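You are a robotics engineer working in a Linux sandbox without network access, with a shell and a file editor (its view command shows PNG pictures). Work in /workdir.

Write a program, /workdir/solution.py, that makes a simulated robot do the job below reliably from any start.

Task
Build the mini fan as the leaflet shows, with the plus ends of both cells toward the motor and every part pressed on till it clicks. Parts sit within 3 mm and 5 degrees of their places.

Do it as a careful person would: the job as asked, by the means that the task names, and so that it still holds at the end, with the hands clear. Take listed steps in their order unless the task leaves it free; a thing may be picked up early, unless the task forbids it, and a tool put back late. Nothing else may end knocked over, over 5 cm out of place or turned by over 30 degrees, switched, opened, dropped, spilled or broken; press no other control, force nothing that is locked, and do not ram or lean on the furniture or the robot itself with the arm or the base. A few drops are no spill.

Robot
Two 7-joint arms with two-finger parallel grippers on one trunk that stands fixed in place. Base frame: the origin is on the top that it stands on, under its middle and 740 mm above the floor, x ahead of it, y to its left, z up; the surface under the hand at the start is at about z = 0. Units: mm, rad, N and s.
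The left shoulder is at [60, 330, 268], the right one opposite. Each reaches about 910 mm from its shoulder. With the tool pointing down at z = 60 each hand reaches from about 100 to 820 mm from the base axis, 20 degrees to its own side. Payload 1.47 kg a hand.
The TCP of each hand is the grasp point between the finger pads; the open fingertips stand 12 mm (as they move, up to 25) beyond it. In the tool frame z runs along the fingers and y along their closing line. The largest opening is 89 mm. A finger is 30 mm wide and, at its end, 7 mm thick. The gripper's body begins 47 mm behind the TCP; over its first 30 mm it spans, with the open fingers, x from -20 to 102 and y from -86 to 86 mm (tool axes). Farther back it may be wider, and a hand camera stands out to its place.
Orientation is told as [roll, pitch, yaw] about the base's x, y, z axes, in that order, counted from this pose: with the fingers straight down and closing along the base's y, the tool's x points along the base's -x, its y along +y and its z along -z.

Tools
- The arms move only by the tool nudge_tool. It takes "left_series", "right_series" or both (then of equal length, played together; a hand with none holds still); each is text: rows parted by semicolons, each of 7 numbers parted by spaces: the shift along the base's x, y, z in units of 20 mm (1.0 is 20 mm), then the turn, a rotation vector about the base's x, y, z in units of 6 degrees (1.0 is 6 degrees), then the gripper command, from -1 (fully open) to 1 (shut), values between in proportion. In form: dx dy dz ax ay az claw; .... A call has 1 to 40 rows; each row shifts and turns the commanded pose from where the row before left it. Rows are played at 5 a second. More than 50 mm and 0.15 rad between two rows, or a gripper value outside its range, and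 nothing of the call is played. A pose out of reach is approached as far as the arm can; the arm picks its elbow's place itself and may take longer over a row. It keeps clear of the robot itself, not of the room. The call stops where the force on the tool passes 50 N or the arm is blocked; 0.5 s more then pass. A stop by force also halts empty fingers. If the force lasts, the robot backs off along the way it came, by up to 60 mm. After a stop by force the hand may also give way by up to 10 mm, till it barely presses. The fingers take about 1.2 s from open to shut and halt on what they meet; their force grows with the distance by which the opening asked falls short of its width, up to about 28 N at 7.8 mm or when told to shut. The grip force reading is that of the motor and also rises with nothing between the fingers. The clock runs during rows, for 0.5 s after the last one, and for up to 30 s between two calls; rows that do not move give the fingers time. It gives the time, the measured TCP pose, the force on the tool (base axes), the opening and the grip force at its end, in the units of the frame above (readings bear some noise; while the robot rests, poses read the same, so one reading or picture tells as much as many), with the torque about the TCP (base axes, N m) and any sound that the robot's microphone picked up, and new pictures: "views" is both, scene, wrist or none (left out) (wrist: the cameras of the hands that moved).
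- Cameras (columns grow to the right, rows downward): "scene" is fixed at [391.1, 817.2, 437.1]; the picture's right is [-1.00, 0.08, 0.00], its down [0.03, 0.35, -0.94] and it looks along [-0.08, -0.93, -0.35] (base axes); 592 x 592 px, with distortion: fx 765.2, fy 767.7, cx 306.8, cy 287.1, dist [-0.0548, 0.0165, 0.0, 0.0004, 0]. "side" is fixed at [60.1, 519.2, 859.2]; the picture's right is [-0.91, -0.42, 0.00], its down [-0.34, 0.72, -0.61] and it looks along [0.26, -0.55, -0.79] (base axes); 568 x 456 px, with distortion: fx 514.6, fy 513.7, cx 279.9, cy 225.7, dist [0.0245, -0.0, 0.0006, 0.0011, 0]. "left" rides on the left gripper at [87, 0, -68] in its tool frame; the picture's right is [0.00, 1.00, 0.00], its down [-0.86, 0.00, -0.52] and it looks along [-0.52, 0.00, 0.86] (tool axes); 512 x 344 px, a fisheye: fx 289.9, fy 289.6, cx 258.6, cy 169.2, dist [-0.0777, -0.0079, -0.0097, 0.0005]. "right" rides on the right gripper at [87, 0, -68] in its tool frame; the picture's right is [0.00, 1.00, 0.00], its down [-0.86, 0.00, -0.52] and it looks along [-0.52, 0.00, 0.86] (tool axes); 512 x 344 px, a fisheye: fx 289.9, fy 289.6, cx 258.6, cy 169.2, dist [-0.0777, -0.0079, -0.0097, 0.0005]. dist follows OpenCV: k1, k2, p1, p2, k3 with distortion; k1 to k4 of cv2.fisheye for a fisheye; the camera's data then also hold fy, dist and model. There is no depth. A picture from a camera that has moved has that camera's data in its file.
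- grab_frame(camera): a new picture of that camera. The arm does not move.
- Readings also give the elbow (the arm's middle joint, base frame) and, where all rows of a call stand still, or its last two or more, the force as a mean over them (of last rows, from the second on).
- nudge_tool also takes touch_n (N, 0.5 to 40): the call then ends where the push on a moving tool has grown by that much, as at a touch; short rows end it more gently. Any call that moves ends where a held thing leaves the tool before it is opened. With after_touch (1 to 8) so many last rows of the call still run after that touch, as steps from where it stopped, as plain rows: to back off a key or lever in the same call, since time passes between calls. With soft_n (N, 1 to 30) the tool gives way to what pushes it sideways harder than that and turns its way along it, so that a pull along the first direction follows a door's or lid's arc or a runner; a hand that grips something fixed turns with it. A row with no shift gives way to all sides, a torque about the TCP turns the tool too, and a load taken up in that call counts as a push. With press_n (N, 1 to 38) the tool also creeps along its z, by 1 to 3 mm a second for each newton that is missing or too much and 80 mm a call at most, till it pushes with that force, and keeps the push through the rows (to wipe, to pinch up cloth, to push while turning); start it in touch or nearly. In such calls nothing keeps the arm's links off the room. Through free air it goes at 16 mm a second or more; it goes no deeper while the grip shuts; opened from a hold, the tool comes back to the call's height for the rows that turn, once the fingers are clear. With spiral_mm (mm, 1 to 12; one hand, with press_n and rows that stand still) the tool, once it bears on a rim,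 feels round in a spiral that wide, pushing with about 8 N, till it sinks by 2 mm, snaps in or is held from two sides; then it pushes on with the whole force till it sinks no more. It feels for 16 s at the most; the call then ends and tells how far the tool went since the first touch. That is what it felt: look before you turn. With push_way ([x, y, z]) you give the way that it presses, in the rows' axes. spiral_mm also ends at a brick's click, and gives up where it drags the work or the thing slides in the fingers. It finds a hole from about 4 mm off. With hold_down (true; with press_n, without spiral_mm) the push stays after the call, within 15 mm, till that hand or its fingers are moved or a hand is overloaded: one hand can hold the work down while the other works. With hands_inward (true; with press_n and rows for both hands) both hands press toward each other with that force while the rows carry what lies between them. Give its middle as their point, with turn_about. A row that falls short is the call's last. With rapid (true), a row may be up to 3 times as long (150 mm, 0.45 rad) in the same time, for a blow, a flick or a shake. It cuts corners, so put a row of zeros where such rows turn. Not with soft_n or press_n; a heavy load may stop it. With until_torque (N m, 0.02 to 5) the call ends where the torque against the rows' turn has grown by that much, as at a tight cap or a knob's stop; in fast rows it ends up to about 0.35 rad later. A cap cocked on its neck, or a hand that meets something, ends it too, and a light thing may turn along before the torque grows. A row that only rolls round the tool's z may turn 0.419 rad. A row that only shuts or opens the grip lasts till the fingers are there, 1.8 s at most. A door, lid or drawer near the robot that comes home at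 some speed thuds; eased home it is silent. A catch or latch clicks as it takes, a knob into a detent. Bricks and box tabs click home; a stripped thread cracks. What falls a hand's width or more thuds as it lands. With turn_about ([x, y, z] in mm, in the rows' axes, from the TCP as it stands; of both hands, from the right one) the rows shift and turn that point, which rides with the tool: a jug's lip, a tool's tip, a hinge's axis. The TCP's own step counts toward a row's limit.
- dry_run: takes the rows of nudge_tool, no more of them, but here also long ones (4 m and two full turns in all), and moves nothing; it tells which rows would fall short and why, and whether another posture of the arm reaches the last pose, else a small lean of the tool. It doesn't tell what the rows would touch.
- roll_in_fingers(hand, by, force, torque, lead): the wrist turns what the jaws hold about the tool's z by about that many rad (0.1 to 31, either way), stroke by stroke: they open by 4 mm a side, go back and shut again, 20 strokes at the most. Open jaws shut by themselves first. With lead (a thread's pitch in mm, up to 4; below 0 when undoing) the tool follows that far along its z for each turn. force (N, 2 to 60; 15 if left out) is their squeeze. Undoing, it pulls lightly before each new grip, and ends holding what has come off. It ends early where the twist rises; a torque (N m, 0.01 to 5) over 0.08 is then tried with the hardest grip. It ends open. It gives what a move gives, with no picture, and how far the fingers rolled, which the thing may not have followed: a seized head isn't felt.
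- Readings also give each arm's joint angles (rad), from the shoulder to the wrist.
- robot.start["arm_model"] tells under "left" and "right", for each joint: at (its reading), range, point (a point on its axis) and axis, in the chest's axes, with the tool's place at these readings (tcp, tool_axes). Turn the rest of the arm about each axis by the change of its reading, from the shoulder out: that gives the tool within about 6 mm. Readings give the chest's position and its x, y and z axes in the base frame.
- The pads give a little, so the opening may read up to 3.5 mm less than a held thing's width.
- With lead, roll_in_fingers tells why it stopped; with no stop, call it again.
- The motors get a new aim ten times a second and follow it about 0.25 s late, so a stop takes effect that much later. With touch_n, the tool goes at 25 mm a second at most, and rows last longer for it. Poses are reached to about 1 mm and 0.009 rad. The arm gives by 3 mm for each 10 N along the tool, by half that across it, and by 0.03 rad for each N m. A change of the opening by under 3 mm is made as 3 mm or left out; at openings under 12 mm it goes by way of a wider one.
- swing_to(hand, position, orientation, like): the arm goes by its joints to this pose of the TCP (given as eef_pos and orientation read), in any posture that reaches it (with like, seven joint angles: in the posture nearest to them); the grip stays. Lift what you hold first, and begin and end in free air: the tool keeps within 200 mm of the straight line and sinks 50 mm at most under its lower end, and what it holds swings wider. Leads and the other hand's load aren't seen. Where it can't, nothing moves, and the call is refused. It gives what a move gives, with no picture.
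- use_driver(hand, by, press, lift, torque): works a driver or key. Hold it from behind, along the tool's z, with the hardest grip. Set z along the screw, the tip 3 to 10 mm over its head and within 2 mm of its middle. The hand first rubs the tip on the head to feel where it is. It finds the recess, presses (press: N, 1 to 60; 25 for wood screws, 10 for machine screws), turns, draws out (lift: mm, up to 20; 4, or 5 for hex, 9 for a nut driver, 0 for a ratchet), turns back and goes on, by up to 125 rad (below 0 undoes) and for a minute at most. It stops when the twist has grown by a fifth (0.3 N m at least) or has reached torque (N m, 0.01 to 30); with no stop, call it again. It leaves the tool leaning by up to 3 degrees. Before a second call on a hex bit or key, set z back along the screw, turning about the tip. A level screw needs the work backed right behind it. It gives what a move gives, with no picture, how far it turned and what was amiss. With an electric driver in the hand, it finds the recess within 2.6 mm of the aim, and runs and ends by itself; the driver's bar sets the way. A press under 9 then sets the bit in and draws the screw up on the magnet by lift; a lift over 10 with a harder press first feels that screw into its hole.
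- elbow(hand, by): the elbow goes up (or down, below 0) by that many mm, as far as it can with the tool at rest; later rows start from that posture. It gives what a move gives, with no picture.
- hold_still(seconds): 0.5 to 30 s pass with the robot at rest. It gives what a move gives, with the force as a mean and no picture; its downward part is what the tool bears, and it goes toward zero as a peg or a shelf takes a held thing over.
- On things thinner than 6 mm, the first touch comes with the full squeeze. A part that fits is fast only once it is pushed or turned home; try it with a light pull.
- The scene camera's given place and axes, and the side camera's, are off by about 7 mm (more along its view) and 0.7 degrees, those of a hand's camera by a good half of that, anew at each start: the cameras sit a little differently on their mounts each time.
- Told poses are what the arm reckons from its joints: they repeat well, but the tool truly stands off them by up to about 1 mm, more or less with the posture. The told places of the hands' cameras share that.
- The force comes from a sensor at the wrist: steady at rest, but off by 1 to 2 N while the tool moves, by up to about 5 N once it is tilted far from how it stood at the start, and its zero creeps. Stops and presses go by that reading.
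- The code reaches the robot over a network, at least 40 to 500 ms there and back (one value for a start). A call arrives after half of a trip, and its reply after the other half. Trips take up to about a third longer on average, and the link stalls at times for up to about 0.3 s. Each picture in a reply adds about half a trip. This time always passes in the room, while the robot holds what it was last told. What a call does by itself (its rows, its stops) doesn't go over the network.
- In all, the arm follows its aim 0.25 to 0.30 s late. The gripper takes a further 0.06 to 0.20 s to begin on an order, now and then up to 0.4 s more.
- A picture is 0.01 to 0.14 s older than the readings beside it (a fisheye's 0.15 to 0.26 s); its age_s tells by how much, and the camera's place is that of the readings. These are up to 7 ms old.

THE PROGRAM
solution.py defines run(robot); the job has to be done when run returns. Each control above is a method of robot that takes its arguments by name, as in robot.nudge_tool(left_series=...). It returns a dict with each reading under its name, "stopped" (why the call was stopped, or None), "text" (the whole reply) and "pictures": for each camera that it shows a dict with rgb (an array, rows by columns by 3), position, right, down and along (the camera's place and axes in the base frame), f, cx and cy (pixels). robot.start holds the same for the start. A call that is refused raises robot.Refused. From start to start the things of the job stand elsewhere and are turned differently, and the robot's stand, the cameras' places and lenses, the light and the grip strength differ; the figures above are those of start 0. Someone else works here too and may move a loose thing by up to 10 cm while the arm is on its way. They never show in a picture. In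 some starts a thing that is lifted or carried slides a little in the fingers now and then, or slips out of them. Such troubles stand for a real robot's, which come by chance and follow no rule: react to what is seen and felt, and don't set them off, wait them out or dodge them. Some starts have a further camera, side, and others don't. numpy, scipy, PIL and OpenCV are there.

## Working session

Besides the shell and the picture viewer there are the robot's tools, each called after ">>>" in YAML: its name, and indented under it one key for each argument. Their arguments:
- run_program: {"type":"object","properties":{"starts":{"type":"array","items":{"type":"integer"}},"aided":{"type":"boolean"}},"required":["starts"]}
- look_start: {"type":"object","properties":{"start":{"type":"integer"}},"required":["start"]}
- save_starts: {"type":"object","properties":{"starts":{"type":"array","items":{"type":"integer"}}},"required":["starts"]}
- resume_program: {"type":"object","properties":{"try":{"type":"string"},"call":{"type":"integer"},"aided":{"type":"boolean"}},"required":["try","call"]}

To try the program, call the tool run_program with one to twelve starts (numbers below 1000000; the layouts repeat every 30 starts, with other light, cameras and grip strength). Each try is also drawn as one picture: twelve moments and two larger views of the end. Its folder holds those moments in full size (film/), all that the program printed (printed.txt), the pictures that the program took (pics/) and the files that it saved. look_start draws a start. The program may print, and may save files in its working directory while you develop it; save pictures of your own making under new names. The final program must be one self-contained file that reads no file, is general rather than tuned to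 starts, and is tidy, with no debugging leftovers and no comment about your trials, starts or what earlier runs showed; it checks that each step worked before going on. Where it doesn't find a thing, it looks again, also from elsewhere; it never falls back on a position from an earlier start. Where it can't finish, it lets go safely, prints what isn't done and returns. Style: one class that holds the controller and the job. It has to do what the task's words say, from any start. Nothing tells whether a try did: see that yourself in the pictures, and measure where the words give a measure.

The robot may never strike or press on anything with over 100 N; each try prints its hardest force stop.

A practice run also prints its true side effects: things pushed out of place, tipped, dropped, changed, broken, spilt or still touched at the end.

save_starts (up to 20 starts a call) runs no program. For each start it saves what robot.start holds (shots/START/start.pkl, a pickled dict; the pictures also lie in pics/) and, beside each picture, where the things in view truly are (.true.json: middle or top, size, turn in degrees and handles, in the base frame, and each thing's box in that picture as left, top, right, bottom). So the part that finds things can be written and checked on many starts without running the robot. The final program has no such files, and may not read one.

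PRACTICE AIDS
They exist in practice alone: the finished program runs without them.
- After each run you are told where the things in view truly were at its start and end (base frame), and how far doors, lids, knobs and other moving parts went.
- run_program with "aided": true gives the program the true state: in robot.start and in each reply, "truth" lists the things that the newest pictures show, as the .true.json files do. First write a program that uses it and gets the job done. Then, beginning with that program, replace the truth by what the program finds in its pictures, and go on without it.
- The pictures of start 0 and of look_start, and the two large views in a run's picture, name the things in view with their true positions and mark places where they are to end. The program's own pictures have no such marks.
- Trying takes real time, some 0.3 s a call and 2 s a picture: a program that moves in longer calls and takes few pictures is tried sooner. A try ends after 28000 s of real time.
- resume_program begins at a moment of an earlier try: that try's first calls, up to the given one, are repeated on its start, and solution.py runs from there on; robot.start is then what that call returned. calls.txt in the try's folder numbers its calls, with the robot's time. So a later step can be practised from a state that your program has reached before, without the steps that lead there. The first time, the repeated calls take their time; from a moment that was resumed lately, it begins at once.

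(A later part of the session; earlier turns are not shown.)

```bash
cd /workdir; sed -n '/SPOILED/,$p' runs/064_start108/log.txt | grep -E "^[0-9.]+ (pick|locate)" | cut -c1-190 | head -16; echo; sed -n '/SPOILED dish/,$p' runs/064_start100/log.txt | grep -E "SPOIL|locate|pick |_overview|push|insert|sits|set_down" | sed 's/\([0-9]\)([^)]*|[^)]*|[^)]*)/\1/g' | cut -c1-170 | head -50
```

```text
197.3 locate motor [view,view] blob[334.0, -11.0]16x15 => [motor~18,P(318.1,-11.3,30.4|0.0,-25.4,0.5)] 
211.3 pick motor~18 P(318.1,-11.3,30.4|0.0,-25.4,0.5) => True P(-17.4,-1.2,-25.1|0.0,-1.8,-0.0) P(323.8,-11.5,59.5|0.0,-25.7,0.4) w19.5 False
246.6 locate motor [view,view] blob[286.0, -50.0]22x14 => [motor~18,P(285.6,-29.8,32.7|-0.0,0.0,-90.3)] 
257.8 pick motor~18 P(285.6,-29.8,32.7|-0.0,0.0,-90.3) => True P(-1.7,0.3,-20.2|-0.2,-0.1,179.8) P(285.5,-29.6,52.9|-0.2,-0.1,89.8) w20.1 False
288.0 locate motor [view,view] blob[286.0, -12.0]23x14 => [motor~18,P(284.7,8.7,32.7|-0.0,0.0,-90.4)] 
299.4 pick motor~18 P(284.7,8.7,32.7|-0.0,0.0,-90.4) => True P(-0.9,0.1,-20.0|0.3,0.0,178.6) P(284.9,8.5,52.7|0.3,0.0,89.4) w20.1 False
329.3 locate motor [view,view] blob[272.0, 23.0]23x14 => [motor~18,P(270.8,44.8,32.7|-0.0,0.0,-89.9)] 
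340.4 pick motor~18 P(270.8,44.8,32.7|-0.0,0.0,-89.9) => True P(-1.3,0.3,-20.3|0.2,-0.3,-179.4) P(270.6,44.6,53.0|0.2,-0.3,89.8) w20.1 False
370.3 locate motor [view,view] blob[254.0, 58.0]25x15 => [motor~18,P(253.7,79.8,32.7|0.0,0.0,-90.9)] 
382.2 pick motor~18 P(253.7,79.8,32.7|0.0,0.0,-90.9) => True P(-1.1,0.8,-20.3|-0.0,0.1,178.6) P(254.1,79.6,53.0|-0.0,0.1,88.7) w20.1 False
411.8 locate motor [view,view] blob[258.0, 100.0]20x14 => [motor~18,P(257.8,119.1,32.7|0.0,0.0,-90.5)] 
423.9 pick motor~18 P(257.8,119.1,32.7|0.0,0.0,-90.5) => True P(-0.7,0.1,-19.9|0.1,0.0,179.4) P(257.9,118.7,52.6|0.1,0.0,89.4) w20.1 False
452.7 locate motor [view,view] blob[246.0, 133.0]27x14 => [motor~18,P(245.4,156.1,32.7|0.0,0.0,-91.3)] 
464.4 pick motor~18 P(245.4,156.1,32.7|0.0,0.0,-91.3) => True P(-1.9,0.6,-20.5|-0.1,-0.2,179.9) P(245.5,156.4,53.2|-0.1,-0.2,88.6) w20.1 False
493.4 locate motor [view,view] blob[286.0, 155.0]23x15 => [motor~18,P(285.5,176.6,32.7|0.0,0.0,-91.0)] 
505.6 pick motor~18 P(285.5,176.6,32.7|0.0,0.0,-91.0) => True P(-1.3,0.1,-19.5|0.2,0.0,178.6) P(285.5,176.4,52.2|0.2,-0.0,89.0) w20.1 False

411.5 SPOILED dish [-4.   0.3  0. ]
420.8    pic 52 1_overview [([353.0, -84.0, 53.0], -91.0, 26, 34.0)] ['STICK [357.0, -4.0] -90.0 t0 z25.0']
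428.4 locate dish [view,view] blob[351.0, -88.0]67x65 => [dish,P(351.6,-85.4,47.6|-2.6,-25.6,-91.1)] 
428.4 sits dish P(351.6,-85.4,47.6|-2.6,-25.6,-91.1) => False 
435.8    pic 55 1_pick [([353.0, -84.0, 53.0], -91.0, 26, 34.0)] ['STICK [357.0, -4.0] -90.0 t0 z25.0']
435.8 pick dish P(351.6,-85.4,47.6|-2.6,-25.6,-91.1) => False EMPTY
445.4    pic 56 1_overview [([353.0, -84.0, 53.0], -91.0, 26, 34.0)] ['STICK [357.0, -4.0] -90.0 t0 z25.0']
453.0 locate dish [view,view] blob[351.0, -88.0]67x65 => [dish,P(351.6,-85.3,47.5|-2.1,-26.5,-90.9)] 
453.0 sits dish P(351.6,-85.3,47.5|-2.1,-26.5,-90.9) => False 
461.3    pic 59 1_pick [([353.0, -84.0, 53.0], -91.0, 26, 34.0)] ['STICK [357.0, -4.0] -90.0 t0 z25.0']
461.3 pick dish P(351.6,-85.3,47.5|-2.1,-26.5,-90.9) => False EMPTY
471.2    pic 60 1_overview [([353.0, -84.0, 53.0], -91.0, 26, 34.0)] ['STICK [357.0, -4.0] -90.0 t0 z25.0']
478.7 locate dish [view,view] blob[351.0, -88.0]67x65 => [dish,P(351.5,-85.4,47.4|-2.5,-26.1,-91.1)] 
478.7 sits dish P(351.5,-85.4,47.4|-2.5,-26.1,-91.1) => False 
487.4    pic 63 1_pick [([353.0, -84.0, 53.0], -91.0, 26, 34.0)] ['STICK [357.0, -4.0] -90.0 t0 z25.0']
487.4 pick dish P(351.5,-85.4,47.4|-2.5,-26.1,-91.1) => False EMPTY
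497.6    pic 64 1_overview [([353.0, -84.0, 53.0], -91.0, 26, 34.0)] ['STICK [357.0, -4.0] -90.0 t0 z25.0']
505.3 locate dish [view,view] blob[351.0, -88.0]67x65 => [dish,P(351.5,-85.5,47.6|-2.6,-26.0,-91.2)] 
505.3 sits dish P(351.5,-85.5,47.6|-2.6,-26.0,-91.2) => False 
513.6    pic 67 1_pick [([353.0, -84.0, 53.0], -91.0, 26, 34.0)] ['STICK [357.0, -4.0] -90.0 t0 z25.0']
513.6 pick dish P(351.5,-85.5,47.6|-2.6,-26.0,-91.2) => False EMPTY
523.5    pic 68 1_overview [([353.0, -84.0, 53.0], -91.0, 26, 34.0)] ['STICK [357.0, -4.0] -90.0 t0 z25.0']
531.0 locate dish [view,view] blob[350.0, -88.0]66x66 => [dish,P(351.5,-85.3,47.9|-2.7,-25.8,-91.0)] 
531.0 sits dish P(351.5,-85.3,47.9|-2.7,-25.8,-91.0) => False 
540.7    pic 71 1_pick [([353.0, -84.0, 53.0], -91.0, 26, 34.0)] ['STICK [357.0, -4.0] -90.0 t0 z25.0']
540.7 pick dish P(351.5,-85.3,47.9|-2.7,-25.8,-91.0) => False EMPTY
550.3    pic 72 1_overview [([353.0, -84.0, 53.0], -91.0, 26, 34.0)] ['STICK [357.0, -4.0] -90.0 t0 z25.0']
557.8 locate dish [view,view] blob[351.0, -88.0]67x65 => [dish,P(351.5,-85.3,47.6|-2.4,-25.6,-91.0)] 
557.8 sits dish P(351.5,-85.3,47.6|-2.4,-25.6,-91.0) => False 
565.4    pic 75 1_pick [([353.0, -84.0, 53.0], -91.0, 26, 34.0)] ['STICK [357.0, -4.0] -90.0 t0 z25.0']
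565.4 pick dish P(351.5,-85.3,47.6|-2.4,-25.6,-91.0) => False EMPTY
575.6    pic 76 1_overview [([353.0, -84.0, 53.0], -91.0, 26, 34.0)] ['STICK [357.0, -4.0] -90.0 t0 z25.0']
583.0 locate dish [view,view] blob[351.0, -88.0]67x65 => [dish,P(351.7,-85.5,47.6|-1.8,-26.0,-91.1)] 
583.0 sits dish P(351.7,-85.5,47.6|-1.8,-26.0,-91.1) => False 
593.0    pic 79 1_pick [([353.0, -84.0, 53.0], -91.0, 26, 34.0)] ['STICK [357.0, -4.0] -90.0 t0 z25.0']
593.0 pick dish P(351.7,-85.5,47.6|-1.8,-26.0,-91.1) => False EMPTY
602.3    pic 80 1_overview [([353.0, -84.0, 53.0], -91.0, 26, 34.0)] ['STICK [357.0, -4.0] -90.0 t0 z25.0']
609.8 locate dish [view,view] blob[351.0, -88.0]67x65 => [dish,P(351.7,-85.4,47.6|-2.4,-26.0,-90.9)] 
609.8 sits dish P(351.7,-85.4,47.6|-2.4,-26.0,-90.9) => False 
619.9    pic 83 1_pick [([353.0, -84.0, 53.0], -91.0, 26, 34.0)] ['STICK [357.0, -4.0] -90.0 t0 z25.0']
623.6    pic 84 1_pick [([353.0, -84.0, 53.0], -91.0, 26, 34.0)] ['STICK [357.0, -4.0] -90.0 t0 z25.0']
623.6 pick dish P(351.7,-85.4,47.6|-2.4,-26.0,-90.9) => True P(2.9,-0.2,-26.0|-0.4,-0.8,31.9) P(353.1,-75.1,68.5|11.7,-23.4,-124.0) w57.6 True
645.7 set_down  => None 
```

```bash
cd /workdir; for s in 102 105 106 107 109; do echo == $s; sed -n '/SPOILED dish/,$p' runs/064_start$s/log.txt | grep -E "SPOIL|locate|^[0-9.]+ pick |_overview|_inspect|push|insert|sits.*True|set_down" | sed 's/\([0-9]\)([^)]*|[^)]*|[^)]*)/\1/g; s/\[view,view\] blob[^=]*//; s/=> True P.* w/=> True w/; s/^[0-9.]* *//' | cut -c1-130 | head -14; done
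```

```text
== 102
SPOILED dish [2.8 0.3 0. ]
pic 46 1_overview [([352.0, -44.0, 52.0], -90.0, 33, 31.0)] ['STICK [357.0, 45.0] -90.0 t0 z25.0']
locate dish => [dish,P(352.7,-40.9,47.0|-0.5,33.0,-91.0)] 
pick dish P(352.7,-40.9,47.0|-0.5,33.0,-91.0) => True w58.0 True
push dish P(352.0,-35.9,64.9|-0.7,0.9,-90.4) 7 => 4.71 12.4:-0 10.2:-0 9.6:0 6.1:-0 4.7:0 4.8:0
push dish P(352.0,-35.9,64.9|-0.7,0.9,-90.4) 7 => 0.71 2.6:-0 1.1:1 0.9:3 0.8:6 0.7:9 0.9:2
insert dish => True 
pic 53 1_inspect [([352.0, -36.0, 48.0], -90.0, 0, 42.0)] ['STICK [357.0, 46.0] -90.0 t0 z25.0']
sits dish P(352.4,-36.2,41.8|-0.2,0.4,-89.9) => True 
push dish P(352.1,-35.7,75.8|0.0,0.0,-90.0) 28 => 0.47 7.2:0 4.9:0 3.0:0 1.5:1 1.5:2 1.3:5 1.2:6 0.7:10 0.6:12 0.5:11 0.9:0
pic 54 1_inspect [([352.0, -36.0, 47.0], -90.0, 0, 41.0)] ['STICK [357.0, 46.0] -90.0 t0 z25.0']
sits dish P(352.6,-36.3,41.3|0.2,0.4,-89.8) => True 
== 105
SPOILED dish [-1.1 -0.8  0. ]
pic 48 1_overview [([303.0, 19.0, 53.0], -91.0, 26, 35.0)] ['STICK [307.0, 95.0] -90.0 t0 z25.0']
locate dish => [dish,P(302.2,16.6,48.2|0.6,-26.3,-90.1)] 
pick dish P(302.2,16.6,48.2|0.6,-26.3,-90.1) => True w58.1 True
push dish P(302.0,13.6,66.9|1.6,0.1,-89.2) 7 => 4.37 12.2:0 11.2:0 9.4:3 9.3:3 9.2:5 4.4:0 5.0:-0
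push dish P(302.0,13.6,66.9|1.6,0.1,-89.2) 7 => 0.17 2.8:0 0.6:-0 0.2:3 0.1:4 0.1:5 0.2:10 0.5:1
insert dish => True 
pic 55 1_inspect [([302.0, 14.0, 48.0], -90.0, 0, 42.0)] ['STICK [307.0, 96.0] -90.0 t0 z25.0']
sits dish P(302.4,13.7,41.5|-0.1,0.4,-89.1) => True 
push dish P(302.4,14.2,75.6|0.0,0.0,-90.0) 28 => -4.93 6.6:-0 5.3:-0 3.0:0 1.6:2 1.5:3 1.4:5 1.2:6 1.1:8 -4.9:1 -4.8:0
pic 56 1_inspect [([300.0, 12.0, 50.0], -90.0, 14, 37.0)] ['STICK [307.0, 95.0] -90.0 t14 z25.0']
pic 57 1_overview [([300.0, 12.0, 50.0], -90.0, 14, 37.0)] ['STICK [307.0, 95.0] -90.0 t14 z25.0']
locate dish => [dish,P(300.3,12.4,43.8|13.6,0.0,-89.4)] 
pick dish P(300.3,12.4,43.8|13.6,0.0,-89.4) => True w58.1 True
== 106
SPOILED dish [-0.9  1.2  0. ]
pic 38 1_overview [([356.0, -37.0, 53.0], -92.0, 32, 32.0)] ['STICK [357.0, 45.0] -90.0 t0 z25.0']
locate dish => [dish,P(352.6,-36.6,47.4|-31.9,-0.6,-91.3)] 
pick dish P(352.6,-36.6,47.4|-31.9,-0.6,-91.3) => True w58.0 True
set_down  => None 
insert dish => False 
pic 43 1_overview [([436.0, -19.0, 31.0], -91.0, 0, 25.0)] ['STICK [357.0, 45.0] -90.0 t0 z25.0']
locate dish => [dish,P(436.1,-18.5,25.6|0.0,0.0,-90.8)] 
pick dish P(436.1,-18.5,25.6|0.0,0.0,-90.8) => True w58.0 True
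push dish P(353.0,-35.6,66.5|-0.0,1.6,-89.5) 7 => 9.19 13.1:-0 10.9:0 10.4:3 9.7:4 9.4:6 9.2:8 9.8:0
push dish P(353.0,-35.6,66.5|-0.0,1.6,-89.5) 7 => 0.09 9.3:3 6.9:-0 5.3:-0 4.2:0 3.2:0 3.3:-0 2.3:0 1.1:0 0.3:3 0.3:2 0.2:5 0.2:6 
insert dish => True 
pic 50 1_inspect [([353.0, -36.0, 48.0], -89.0, 0, 42.0)] ['STICK [357.0, 46.0] -90.0 t0 z25.0']
sits dish P(352.3,-36.3,42.0|-0.3,0.5,-89.5) => True 
== 107
SPOILED dish [ 0.5 -4.2  0. ]
pic 48 1_overview [([359.0, -81.0, 36.0], -125.0, 11, 23.0)] ['STICK [358.0, 45.0] -90.0 t0 z25.0']
locate dish => [dish,P(359.4,-79.0,30.2|-6.0,9.0,-124.3)] 
pick dish P(359.4,-79.0,30.2|-6.0,9.0,-124.3) => True w57.1 True
push dish P(353.6,-35.7,65.6|-0.1,1.1,-59.3) 7 => 4.88 11.9:0 9.7:0 9.7:4 6.4:0 6.1:0 4.9:0 4.9:0
push dish P(353.6,-35.7,65.6|-0.1,1.1,-59.3) 7 => 0.28 2.9:-0 0.7:1 0.5:2 0.5:3 0.4:4 0.3:6 0.3:10 0.5:1
insert dish => True 
pic 55 1_inspect [([354.0, -37.0, 48.0], -90.0, 0, 42.0)] ['STICK [358.0, 45.0] -89.0 t0 z25.0']
sits dish P(354.3,-36.5,41.8|-0.3,0.3,-90.0) => True 
push dish P(353.7,-35.9,75.9|0.0,0.0,-90.0) 28 => -1.23 6.8:-0 4.8:0 2.9:0 1.1:2 1.0:3 0.9:5 0.8:7 0.7:8 0.3:13 -1.2:10 0.1:4
pic 56 1_inspect [([353.0, -37.0, 47.0], -90.0, 0, 41.0)] ['STICK [358.0, 45.0] -89.0 t0 z25.0']
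sits dish P(354.0,-36.6,41.1|0.1,0.8,-89.4) => True 
== 109
SPOILED dish [ 2.2 -0.1  0. ]
pic 43 1_overview [([352.0, -44.0, 52.0], -91.0, 33, 31.0)] ['STICK [357.0, 45.0] -90.0 t0 z25.0']
locate dish => [dish,P(352.4,-41.4,46.5|-0.5,32.7,-90.6)] 
pick dish P(352.4,-41.4,46.5|-0.5,32.7,-90.6) => True w58.0 True
push dish P(352.2,-36.6,64.7|0.3,0.4,-90.3) 7 => 4.40 12.6:0 10.5:-0 10.2:4 10.1:4 6.9:0 5.4:-0 4.4:-0 4.3:0
push dish P(352.2,-36.6,64.7|0.3,0.4,-90.3) 7 => 0.90 2.3:0 1.1:2 1.0:4 1.0:7 0.9:8 1.1:1
insert dish => True 
pic 50 1_inspect [([353.0, -36.0, 48.0], -90.0, 0, 42.0)] ['STICK [358.0, 46.0] -90.0 t0 z25.0']
sits dish P(352.7,-36.7,42.0|-0.6,0.8,-90.8) => True 
push dish P(352.8,-36.0,75.6|0.0,0.0,-90.0) 28 => -0.43 6.9:-0 4.8:-0 2.6:-0 1.4:2 1.4:2 1.5:4 1.3:6 1.0:9 0.9:10 0.6:13 0.4:14 -0
pic 51 1_inspect [([352.0, -37.0, 47.0], -91.0, 0, 41.0)] ['STICK [357.0, 45.0] -90.0 t0 z25.0']
sits dish P(351.8,-37.2,41.0|-0.3,0.7,-90.6) => True 
```

```bash
cd /workdir && wc -l dev/main.py dev/main_v055.py && diff dev/main_v055.py dev/main.py
```

```text
  1117 dev/main.py
  1116 dev/main_v055.py
  2233 total
71c71
<                  free=None, lid=None, spokes=None)
---
>                  free=None, lid=None, spokes=None, firm=22)
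103a104
> #   firm: the most that it is pushed with while held, so that it does not slide and turn in the fingers
125c126
<                  entry=12, guided=5, gentle=7, top=11.6, thumb=48),
---
>                  entry=12, guided=5, gentle=7, firm=7, top=11.6, thumb=48),
1029c1030
<                 height = self.push(part, self.hand_for(place), 22)
---
>                 height = self.push(part, self.hand_for(place), part.firm)
```

```bash
cd /workdir && sed -n 1,420p dev/main.py
```

```text
"""Builds the mini fan: motor, dish, propeller, cage, two cells and the cover go onto the stick.

Poses are 4 x 4 matrices in the base frame, in mm.  A hand's pose has its origin at the TCP, z up the
fingers, y along their closing line and x the way its camera looks.  The stick's pose has its origin
on the board under the middle of the cell holder and x toward the motor.  A part's pose has the
stick's axes once the part is home.
"""
import math
import re
from itertools import product
from types import SimpleNamespace as Record

import cv2
import numpy as np
from scipy.optimize import least_squares
from scipy.spatial.transform import Rotation

UP = np.array([0.0, 0.0, 1.0])


def frame(position=(0, 0, 0), turn=(0, 0, 0)):
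    pose = np.eye(4)
    pose[:3, :3], pose[:3, 3] = Rotation.from_rotvec(turn).as_matrix(), position
    return pose


def spin(angle):
    return frame(turn=angle * UP)


def placed(pose, points):
    return np.asarray(points, float) @ pose[:3, :3].T + pose[:3, 3]


def wrap(angle):
    return (angle + math.pi) % math.tau - math.pi


def heading(pose):
    """How far a pose is turned about the vertical, whatever its lean."""
    return math.atan2(pose[1, 0] - pose[0, 1], pose[0, 0] + pose[1, 1])


def tilt(pose):
    return math.acos(min(pose[2, 2], 1))


def shortest_turn(start, end):
    """The rotation vector that takes one unit vector to another."""
    axis = np.cross(start, end)
    return axis * math.atan2(np.linalg.norm(axis), start @ end) / max(np.linalg.norm(axis), 1e-9)


def rings(*levels, flats=99):
    """Points on level circles, each given as (radius, height), cut off by two flats."""
    angle = np.linspace(0, math.tau, 48, endpoint=False)
    return np.vstack([np.c_[r * np.cos(angle), np.clip(r * np.sin(angle), -flats, flats), np.full(48, z)]
                      for r, z in levels])


def corners(x, y, *heights):
    return np.array([[i * x, j * y, z] for z in heights for i, j in ((1, 1), (-1, 1), (-1, -1), (1, -1))], float)


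def grid(xs, ys, z):
    return np.array([[x, y, z] for x in xs for y in ys], float)


def kind_of_part(name, width, turns=(0, 180), **traits):
    usual = dict(grips=[(turn, width) for turn in turns], asides=[0], rests=[0], falls=[],
                 free=None, lid=None, spokes=None, firm=22)
    return Record(name=name, width=width, **{**usual, **traits})


def add_fall(part, x, z, origin, second=0, **traits):
    """Notes a way in which a part may lie after a fall, with its x, its z and its origin so.

    It is described like a part of its own.  The hand that takes it over does so at x = second.
    """
    upright = np.eye(4)
    upright[:3] = np.c_[x, np.cross(z, x), z, origin]
    shapes = [(kind, colour, placed(upright, points)) for kind, colour, points in part.shapes]
    usual = dict(vars(part), shapes=shapes, rests=[0], lid=None, falls=[])
    part.falls.append(Record(upright=upright, second=second, **{**usual, **traits}))


# How far a fit may move a part, along and about its own axes.
LEVEL = (3, 3, 0.05, 0.002, 0.002, 0.1)
LOOSE = (10, 10, 10, 0.4, 0.4, 0.4)
SEATED = (1, 1, 2, 0.05, 0.1, 0.1)
HELD_BY_FLATS = (3, 0.5, 3, 0.004, 0.15, 0.004)
HELD_BY_RIM = (3, 2, 3, 0.04, 0.15, 0.15)

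# The parts, in the leaflet's order.
#   shapes: convex pieces of one colour: a solid's outline, a rib or a seam within it, a flat face or hole
#   blob: height, length and breadth of the first shape seen from above
#   lid: points on the closed top of a part whose outline is the same when it is upside down
#   rests: heights of the origin when the part lies level;  free: the axis that it is round about
#   spokes: the number of its spokes or blades, with the radius and height of a circle through them
#   grips: turns of the hand (degrees) with the width between the fingers;  asides: how far off the middle
#   tips, slack: the fingertips' height over the origin, and the part's play, when it is held
#   seat: its place on the stick;  entry: how far above that it first touches
#   guided: below this height it keeps its way by itself;  gentle: the most that it is pushed with till then
#   firm: the most that it is pushed with while held, so that it does not slide and turn in the fingers
#   top, thumb: the height and the opening at which the fingertips press it home
ROUND = dict(turns=range(0, 360, 15), slack=HELD_BY_RIM)
CELL = dict(shapes=[("solid", "blue", rings((7, -25), (7, 14))[:, ::-1]),
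                    ("solid", "grey", rings((7, 14), (7, 23.8))[:, ::-1]),
                    ("seam", "blue", rings((7, 14))[np.arange(7, -8, -1), ::-1])],
            blob=(7, 42, 15), rests=[7], free=0, width=14, tips=-3.5, slack=HELD_BY_FLATS,
            grips=[(0, 14), (180, 14), (90, 50), (270, 50)], asides=range(-24, 25, 3),
            entry=14, guided=7.5, gentle=3.5, top=7, thumb=0)
PARTS = MOTOR, DISH, PROPELLER, CAGE, _, _, COVER = [
    kind_of_part("motor", seat=(115.5, -8, 3),
                 shapes=[("face", "grey", rings((10, 24), flats=7.2)),
                         ("solid", "warm", rings((9.9, 0), (9.9, 3), flats=7.7))],
                 blob=(24, 20, 15), width=15, tips=17, slack=HELD_BY_FLATS,
                 grips=[(0, 15), (180, 15), (90, 20), (270, 20)], asides=range(-10, 11, 5),
                 entry=13, guided=5, gentle=11, top=24.6, thumb=8),
    kind_of_part("dish", seat=(115.5, -8, 16),
                 shapes=[("solid", "pink", rings((29, 0), (29, 7.4), (25.7, 11.6))),
                         ("hole", "pink", corners(9.8, 7.75, 2.8)),
                         ("rib", "pink", corners(1.25, 4.5, 0, 2.8) + [0, 17, 0]),
                         ("rib", "pink", corners(1.25, 4.5, 0, 2.8) - [0, 17, 0])],
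                 blob=(6, 60, 58), width=58, tips=2.5, **ROUND,
                 entry=12, guided=5, gentle=7, firm=7, top=11.6, thumb=48),
    kind_of_part("propeller", seat=(115.5, -8, 30),
                 shapes=[("solid", "teal", rings((22.9, 0.8), (22.9, 7)))], lid=grid(range(-2, 3), range(-2, 3), 10),
                 blob=(12, 47, 45), rests=[0, 10], free=2, spokes=(5, 16, 4), width=46, tips=1.8, **ROUND,
                 entry=7, guided=3.3, gentle=7, top=11, thumb=0),
    kind_of_part("cage", seat=(115.5, -8, 24),
                 shapes=[("solid", "warm", rings((29.7, 0), (29.7, 6), (29.6, 16), (20.6, 21.8)))],
                 blob=(10, 64, 60), free=2, spokes=(16, 14, 22), width=59, tips=2.5, **ROUND,
                 entry=5, guided=2.8, gentle=7, top=22, thumb=0),
    kind_of_part("first cell", seat=(28, 0, 19.3), **CELL),
    kind_of_part("second cell", seat=(-28, 0, 19.3), **CELL),
    kind_of_part("cover", seat=(0, 0, 9.9),
                 shapes=[("solid", "warm", corners(59.3, 13.05, 0, 18.8))],
                 lid=grid(range(-56, 57, 4), (-10, 0, 10), 18.8),
                 blob=(10, 122, 31), width=26, tips=6.2, slack=HELD_BY_FLATS, asides=range(-45, 46, 15),
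                 entry=16, guided=3.3, gentle=6, top=19.6, thumb=0),
]
for can_roll, cap_roll, rest in (-0.5, -0.5, 10), (0, 0, 10), (0.5, 0.5, 10), (0, math.pi / 2, 7.7):
    can = placed(frame([18.5, 0, 0], [can_roll, 0, 0]), corners(9.5, 7.2, 6.8))
    cap = placed(frame(turn=[cap_roll, 0, 0]), rings((10, 4), (10, 9), flats=7.7)[:, ::-1])
    add_fall(MOTOR, (0, 1, 0), (1, 0, 0), (4, 0, 0), shapes=[("face", "grey", can), ("solid", "warm", cap)],
             rests=[rest], free=0, width=18, grips=[(0, 18), (180, 17)], asides=range(0, 31, 6), tips=-5)
for round_part in DISH, PROPELLER, CAGE:
    add_fall(round_part, (0, -1, 0), (0, 0, -1), (0, 0, round_part.top))
add_fall(COVER, (1, 0, 0), (0, 0, -1), (0, 0, 18.8), second=-42)
add_fall(COVER, (-1, 0, 0), (0, 1, 0), (0, -10, 13.05), second=-42, width=20, grips=[(0, 20), (180, 20)],
         shapes=[("solid", "warm", corners(59.3, 10, 0, 26.1))])
SIGNS = np.array([[x, 0, 11.5] for x in (38.2, 17.87, -17.87, -38.2)])  # + and - in the cell holder
STICK = Record(middle=34, length=225, breadth=42, height=26, head=46)  # with its cradle; head: the finished guard
BOARD_THICKNESS = 25
TRUNK_FRONT = 70
POST_CLEARANCE = 140  # what an upright hand keeps from the trunk's post, which stands at the origin
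CAMERA = (-87, 0, 68)  # in the hand's frame
FULL_OPENING = 88.7
OVERVIEWS = [(270, 60, 0), (270, 220, 0), (300, -80, 0), (420, 60, 0), (330, 60, math.pi)]  # x, y to the side, turn
MAP = np.stack(np.meshgrid(np.arange(-110., 580), np.arange(-520., 520), indexing="ij"), -1)  # 1 mm a cell


class FanBuilder:
    def __init__(self, robot):
        self.robot = robot
        self.reading = robot.start
        self.arms = [Record(name=name, side=side, shoulder=np.array([60.0, 330 * side]), claw=-1, parked=False,
                            mount=np.zeros(6), floor=BOARD_THICKNESS, stick=None, glare=0)
                     for name, side in (("left", 1), ("right", -1))]
        self.sounds = []
        self.done = []
        self.askew = []
        self.held = None
        self.attempt = 0
        self.board = np.zeros(MAP.shape[:2], np.uint8)
        self.bumps = np.zeros(MAP.shape[:2])
        self.wide_view = None
        self.near_views = []

    # ------------------------------------------------------------------ moving

    def read(self, name):
        return np.array(self.reading[f"{self.arm.name}_{name}"], float)

    @property
    def pose(self):
        return frame(self.read("eef_pos"), Rotation.from_euler("xyz", self.read("orientation")).as_rotvec())

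    def call(self, control, **arguments):
        """Works a control, and keeps the readings and the sounds of its reply."""
        reply = getattr(self.robot, control)(**arguments)
        if "left_eef_pos" in reply:
            self.reading = reply
        for line in reply["text"].splitlines():
            if line.startswith("heard"):
                self.sounds += re.findall("snap|pop", line)
        return reply

    def clicked(self):
        return self.sounds.count("snap") > self.sounds.count("pop")

    @staticmethod
    def fingertip(opening):
        """How far the fingertips stand beyond the TCP."""
        return math.sqrt(55 ** 2 - (opening / 2 - 8.9) ** 2) - 30

    def bearing(self, point):
        """The way from the shoulder to a point, counted toward the other arm."""
        x, y = point[:2] - self.arm.shoulder
        return math.atan2(-self.arm.side * y, x)

    def wrist(self, pose):
        """The last joint's angle at this pose, with the elbow straight up."""
        return wrap(self.bearing(pose[:3, 3]) - math.pi + self.arm.side * heading(pose))

    def rows(self, start, end, step=30, turn_step=0.13):
        """Rows for a straight way between two poses, turning the way round that the wrist allows."""
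        turn = wrap(heading(end) - heading(start))
        if abs(turn) > 0.3:
            drift = self.bearing(end[:3, 3]) - self.bearing(start[:3, 3])
            wrist = self.read("joint angles")[6] + drift + self.arm.side * turn
            if abs(wrist) > math.pi:
                turn -= self.arm.side * math.copysign(math.tau, wrist)
        lean, last = (Rotation.from_matrix((spin(-heading(p)) @ p)[:3, :3]).as_rotvec() for p in (start, end))
        shift = end[:3, 3] - start[:3, 3]
        count = 1 + int(max(np.linalg.norm(shift) / step, (abs(turn) + np.linalg.norm(last - lean)) / turn_step))
        t = np.linspace(0, 1, count + 1)[:, None]
        way = Rotation.from_rotvec((heading(start) + t * turn) * UP) * Rotation.from_rotvec(lean + t * (last - lean))
        return [np.r_[shift / count, turn] for turn in (way[1:] * way[:-1].inv()).as_rotvec()]

    def series(self, rows):
        units = np.array([20] * 3 + [math.radians(6)] * 3)
        text = ";".join(" ".join(f"{value:.5f}" for value in (*(row / units), self.arm.claw)) for row in rows)
        return {f"{self.arm.name}_series": text}

    def play(self, rows, **options):
        """Plays rows; False if they were stopped."""
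        for first in range(0, len(rows), 40):
            if self.call("nudge_tool", **self.series(rows[first:first + 40]), **options)["stopped"]:
                return False
        return True

    def shift(self, by):
        return self.play([np.r_[by, 0, 0, 0]])

    def move(self, target, step=30, **options):
        """Goes straight to a pose and comes to rest; False if a touch or the loss of the load cut it short."""
        for _ in range(2):
            if self.play(self.rows(self.pose, target, step) + [np.zeros(6)] * 2, **options):
                return True
            if options or self.held:
                return False
        raise RuntimeError(f"the {self.arm.name} arm is blocked")

    def land(self, target):
        """Eases the hand to a pose and takes out what error is left; False if a touch stopped it well short."""
        unhindered = self.move(target, step=10, touch_n=6)
        for _ in range(2 * unhindered):
            error = target[:3, 3] - self.pose[:3, 3]
            if np.abs(error).max() < 0.5 or np.linalg.norm(error) > 4:
                break
            self.shift(error)
        return np.linalg.norm(target[:3, 3] - self.pose[:3, 3]) < 3.5

    def rise(self, height, step=20):
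        """Goes straight up until the TCP is at least this far over the board."""
        lack = self.arm.floor + height - self.pose[2, 3]
        return lack < 1 or self.move(frame(lack * UP) @ self.pose, step)

    def grip(self, opening):
        self.arm.claw = max(1 - 2 * opening / FULL_OPENING, -1)
        self.shift(np.zeros(3))

    def in_reach(self, *poses):
        rows = [row for start, end in zip((self.pose, *poses), poses) for row in self.rows(start, end, 60, 0.6)]
        return "fall short" not in self.call("dry_run", **self.series(rows))["text"]

    def posture(self, pose):
        """The joint angles, roughly, that put the hand at a pose with the elbow straight up."""
        wrist, sideways = placed(pose, 250 * UP), 1 - pose[2, 2]
        bearing, elbow = self.bearing(wrist), 2.3 + 0.3 * sideways
        shoulder = (np.linalg.norm(wrist[:2] - self.arm.shoulder) - 450) / 280 + 0.6 * sideways
        forearm = Rotation.from_euler("ZY", [-self.arm.side * bearing, min(shoulder + elbow - math.pi, -0.3)])
        roll, bend, twist = (forearm.inv() * Rotation.from_matrix(pose[:3, :3])).as_euler("ZYZ")
        return [bearing, shoulder, 0, elbow, self.arm.side * roll, bend, wrap(self.arm.side * twist - math.pi)]

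    def swing(self, target):
        """Takes the hand to a pose high over the board by the joints; the elbow stays up, clear of the walls."""
        self.rise(135)
        if self.pose[0, 3] < TRUNK_FRONT:
            self.move(self.stand([TRUNK_FRONT + 80, self.pose[1, 3]], 135, heading(self.pose)))
        orientation = Rotation.from_matrix(target[:3, :3]).as_euler("xyz")
        try:
            reply = self.call("swing_to", hand=self.arm.name, position=target[:3, 3].tolist(),
                              orientation=orientation.tolist(), like=self.posture(target))
        except self.robot.Refused:
            self.move(target)
        else:
            if reply["stopped"] and not self.held:
                raise RuntimeError(f"the {self.arm.name} arm is blocked")

    def stand(self, xy, height, yaw):
        """An upright pose over a place, kept clear of the arm's own column."""
        out = np.asarray(xy[:2], float) - self.arm.shoulder
        out *= max(1, 235 / np.linalg.norm(out))
        return frame([*(self.arm.shoulder + out), self.arm.floor + height], yaw * UP)

    def park(self):
        """Goes up, clear of the leaflet, and out to the side."""
        if self.arm.parked:
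            return
        self.rise(110)
        high = self.pose
        high[0, 3], high[2, 3] = min(high[0, 3], 400), max(high[2, 3], 345)
        self.move(high, step=45)
        self.swing(frame([290, 480 * self.arm.side, 345], self.arm.side * math.pi / 2 * UP))
        self.arm.parked = True

    def use(self, arm):
        if arm is not self.arm:
            self.park()
        self.arm = arm
        if arm.parked:
            arm.parked = False
            self.overview()

    # ------------------------------------------------------------------ seeing

    def look(self):
        self.call("hold_still", seconds=0.5)
        return self.view_of(self.call("grab_frame", camera=self.arm.name)["pictures"][self.arm.name])

    def view_of(self, picture):
        """A picture with its camera and its colours, which are balanced on the green of the board."""
        rgb = picture["rgb"].astype(np.float32)
        soft = cv2.GaussianBlur(rgb, (0, 0), 0.8) + 8
        r, g, b = np.moveaxis(soft, 2, 0)
        clipped = (g > 252) & (r < g - 12) & (b < r)  # the board, where it is too bright for the camera
        g[clipped] = np.maximum(g, 1.62 * np.sqrt(r * b))[clipped]
        red, blue = np.log(r / g), np.log(b / g)
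        green = (red < -0.2) & (blue < -0.15) & (g > 60)
        light = soft.max(2) / 165
        if green.mean() > 0.02:
            red -= np.median(red[green]) + 0.45
            blue -= np.median(blue[green]) + 0.52
            light *= 165 / np.median(g[green])
        tint, hue = np.hypot(red, blue), np.degrees(np.arctan2(blue, red))

        def sector(low, high, least):
            return (hue > low) & (hue < high) & (tint > least)

        def strong(image, share):
            return image > share * cv2.dilate(image, np.ones((15, 15)))

        masks = dict(board=sector(-143, -120, 0.25) | clipped, teal=sector(-180, -144, 0.3),
                     pink=sector(5, 50, 0.25) | sector(5, 70, 0.12) & (r > 252),
                     warm=sector(-100, -25, 0.45) & (light > 0.28),
                     blue=sector(95, 170, 0.25) & strong(b - r, 0.25),
                     grey=strong(light * (tint < 0.17), 0.56) & (light > 0.42))
        told = np.eye(4)
        told[:3] = np.c_[picture["right"], picture["down"], picture["along"], picture["position"]]
        view = Record(rgb=rgb, masks={name: mask.astype(np.float32) for name, mask in masks.items()},
                      glare=clipped.sum() / (masks["board"].sum() + 1),
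                      told=told, arm=self.arm, hand=self.pose, dist=picture["dist"],
                      f=np.array([picture["f"], picture["fy"]]), centre=np.array([picture["cx"], picture["cy"]]))
        for part in self.done:  # a fitted part counts neither for nor against another of its colour
            _, colour, points = part.shapes[0]
            hull = cv2.convexHull(self.project(view, placed(self.seat(part), 1.1 * points)).astype(np.int32))
            cv2.polylines(cv2.fillConvexPoly(view.masks[colour], hull, 0.5), [hull], True, 0.5, thickness=7)
        return view

    @staticmethod
    def camera(view):
        return view.told @ frame(view.arm.mount[:3], view.arm.mount[3:])

    def project(self, view, points):
        seen = placed(np.linalg.inv(self.camera(view)), points)
        radius = np.maximum(np.hypot(seen[..., 0], seen[..., 1]), 1e-9)
        angle = np.arctan2(radius, seen[..., 2])
        bent = np.where(angle < 1.05, angle * np.polyval([*view.dist[::-1], 1], angle ** 2), 9)
        return view.centre + view.f * seen[..., :2] * (bent / radius)[..., None]

    @staticmethod
    def in_view(view, pixels):
        return ((pixels > 5) & (pixels < np.array(view.rgb.shape[1::-1]) - 6)).all(1)

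    @staticmethod
    def sample(image, pixels):
        return cv2.remap(image, pixels.astype(np.float32), None, cv2.INTER_LINEAR)

    def plan(self, view, image, height):
        """An image of a view laid out on the map, for things at this height over the board."""
        points = np.dstack([MAP, np.full(MAP.shape[:2], view.arm.floor + height)])
        return self.sample(image, self.project(view, points))

    @staticmethod
    def blobs(mask):
        """Middle, length, breadth and heading of each patch on the map."""
        for contour in cv2.findContours(mask.astype(np.uint8), cv2.RETR_EXTERNAL, cv2.CHAIN_APPROX_SIMPLE)[0]:
            box = cv2.boxPoints(cv2.minAreaRect(contour))[:, ::-1] + MAP[0, 0]
            short, long = sorted((box[1] - box[0], box[2] - box[1]), key=np.linalg.norm)
            yield Record(xy=box.mean(0), length=np.linalg.norm(long) + 1, breadth=np.linalg.norm(short) + 1,
                         yaw=math.atan2(long[1], long[0]))

    @staticmethod
    def on_map(image, points):
        cell = np.clip(np.rint(np.asarray(points)[..., :2] - MAP[0, 0]), 0, np.array(image.shape) - 1).astype(int)
        return image[cell[..., 0], cell[..., 1]]

    def bare(self, views):
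        """The places on the map where the board is bare, by the first view that shows them."""
        seen = np.zeros(MAP.shape[:2])
        for view in views:
            seen = np.where(seen > 0.99, seen, self.plan(view, 1 + view.masks["board"], 0))
        return cv2.morphologyEx(cv2.medianBlur((seen > 1.5).astype(np.uint8), 3), cv2.MORPH_OPEN, np.ones((7, 7)))

    def room(self, views):
        """For each place on the map, how far round it the board is bare."""
```

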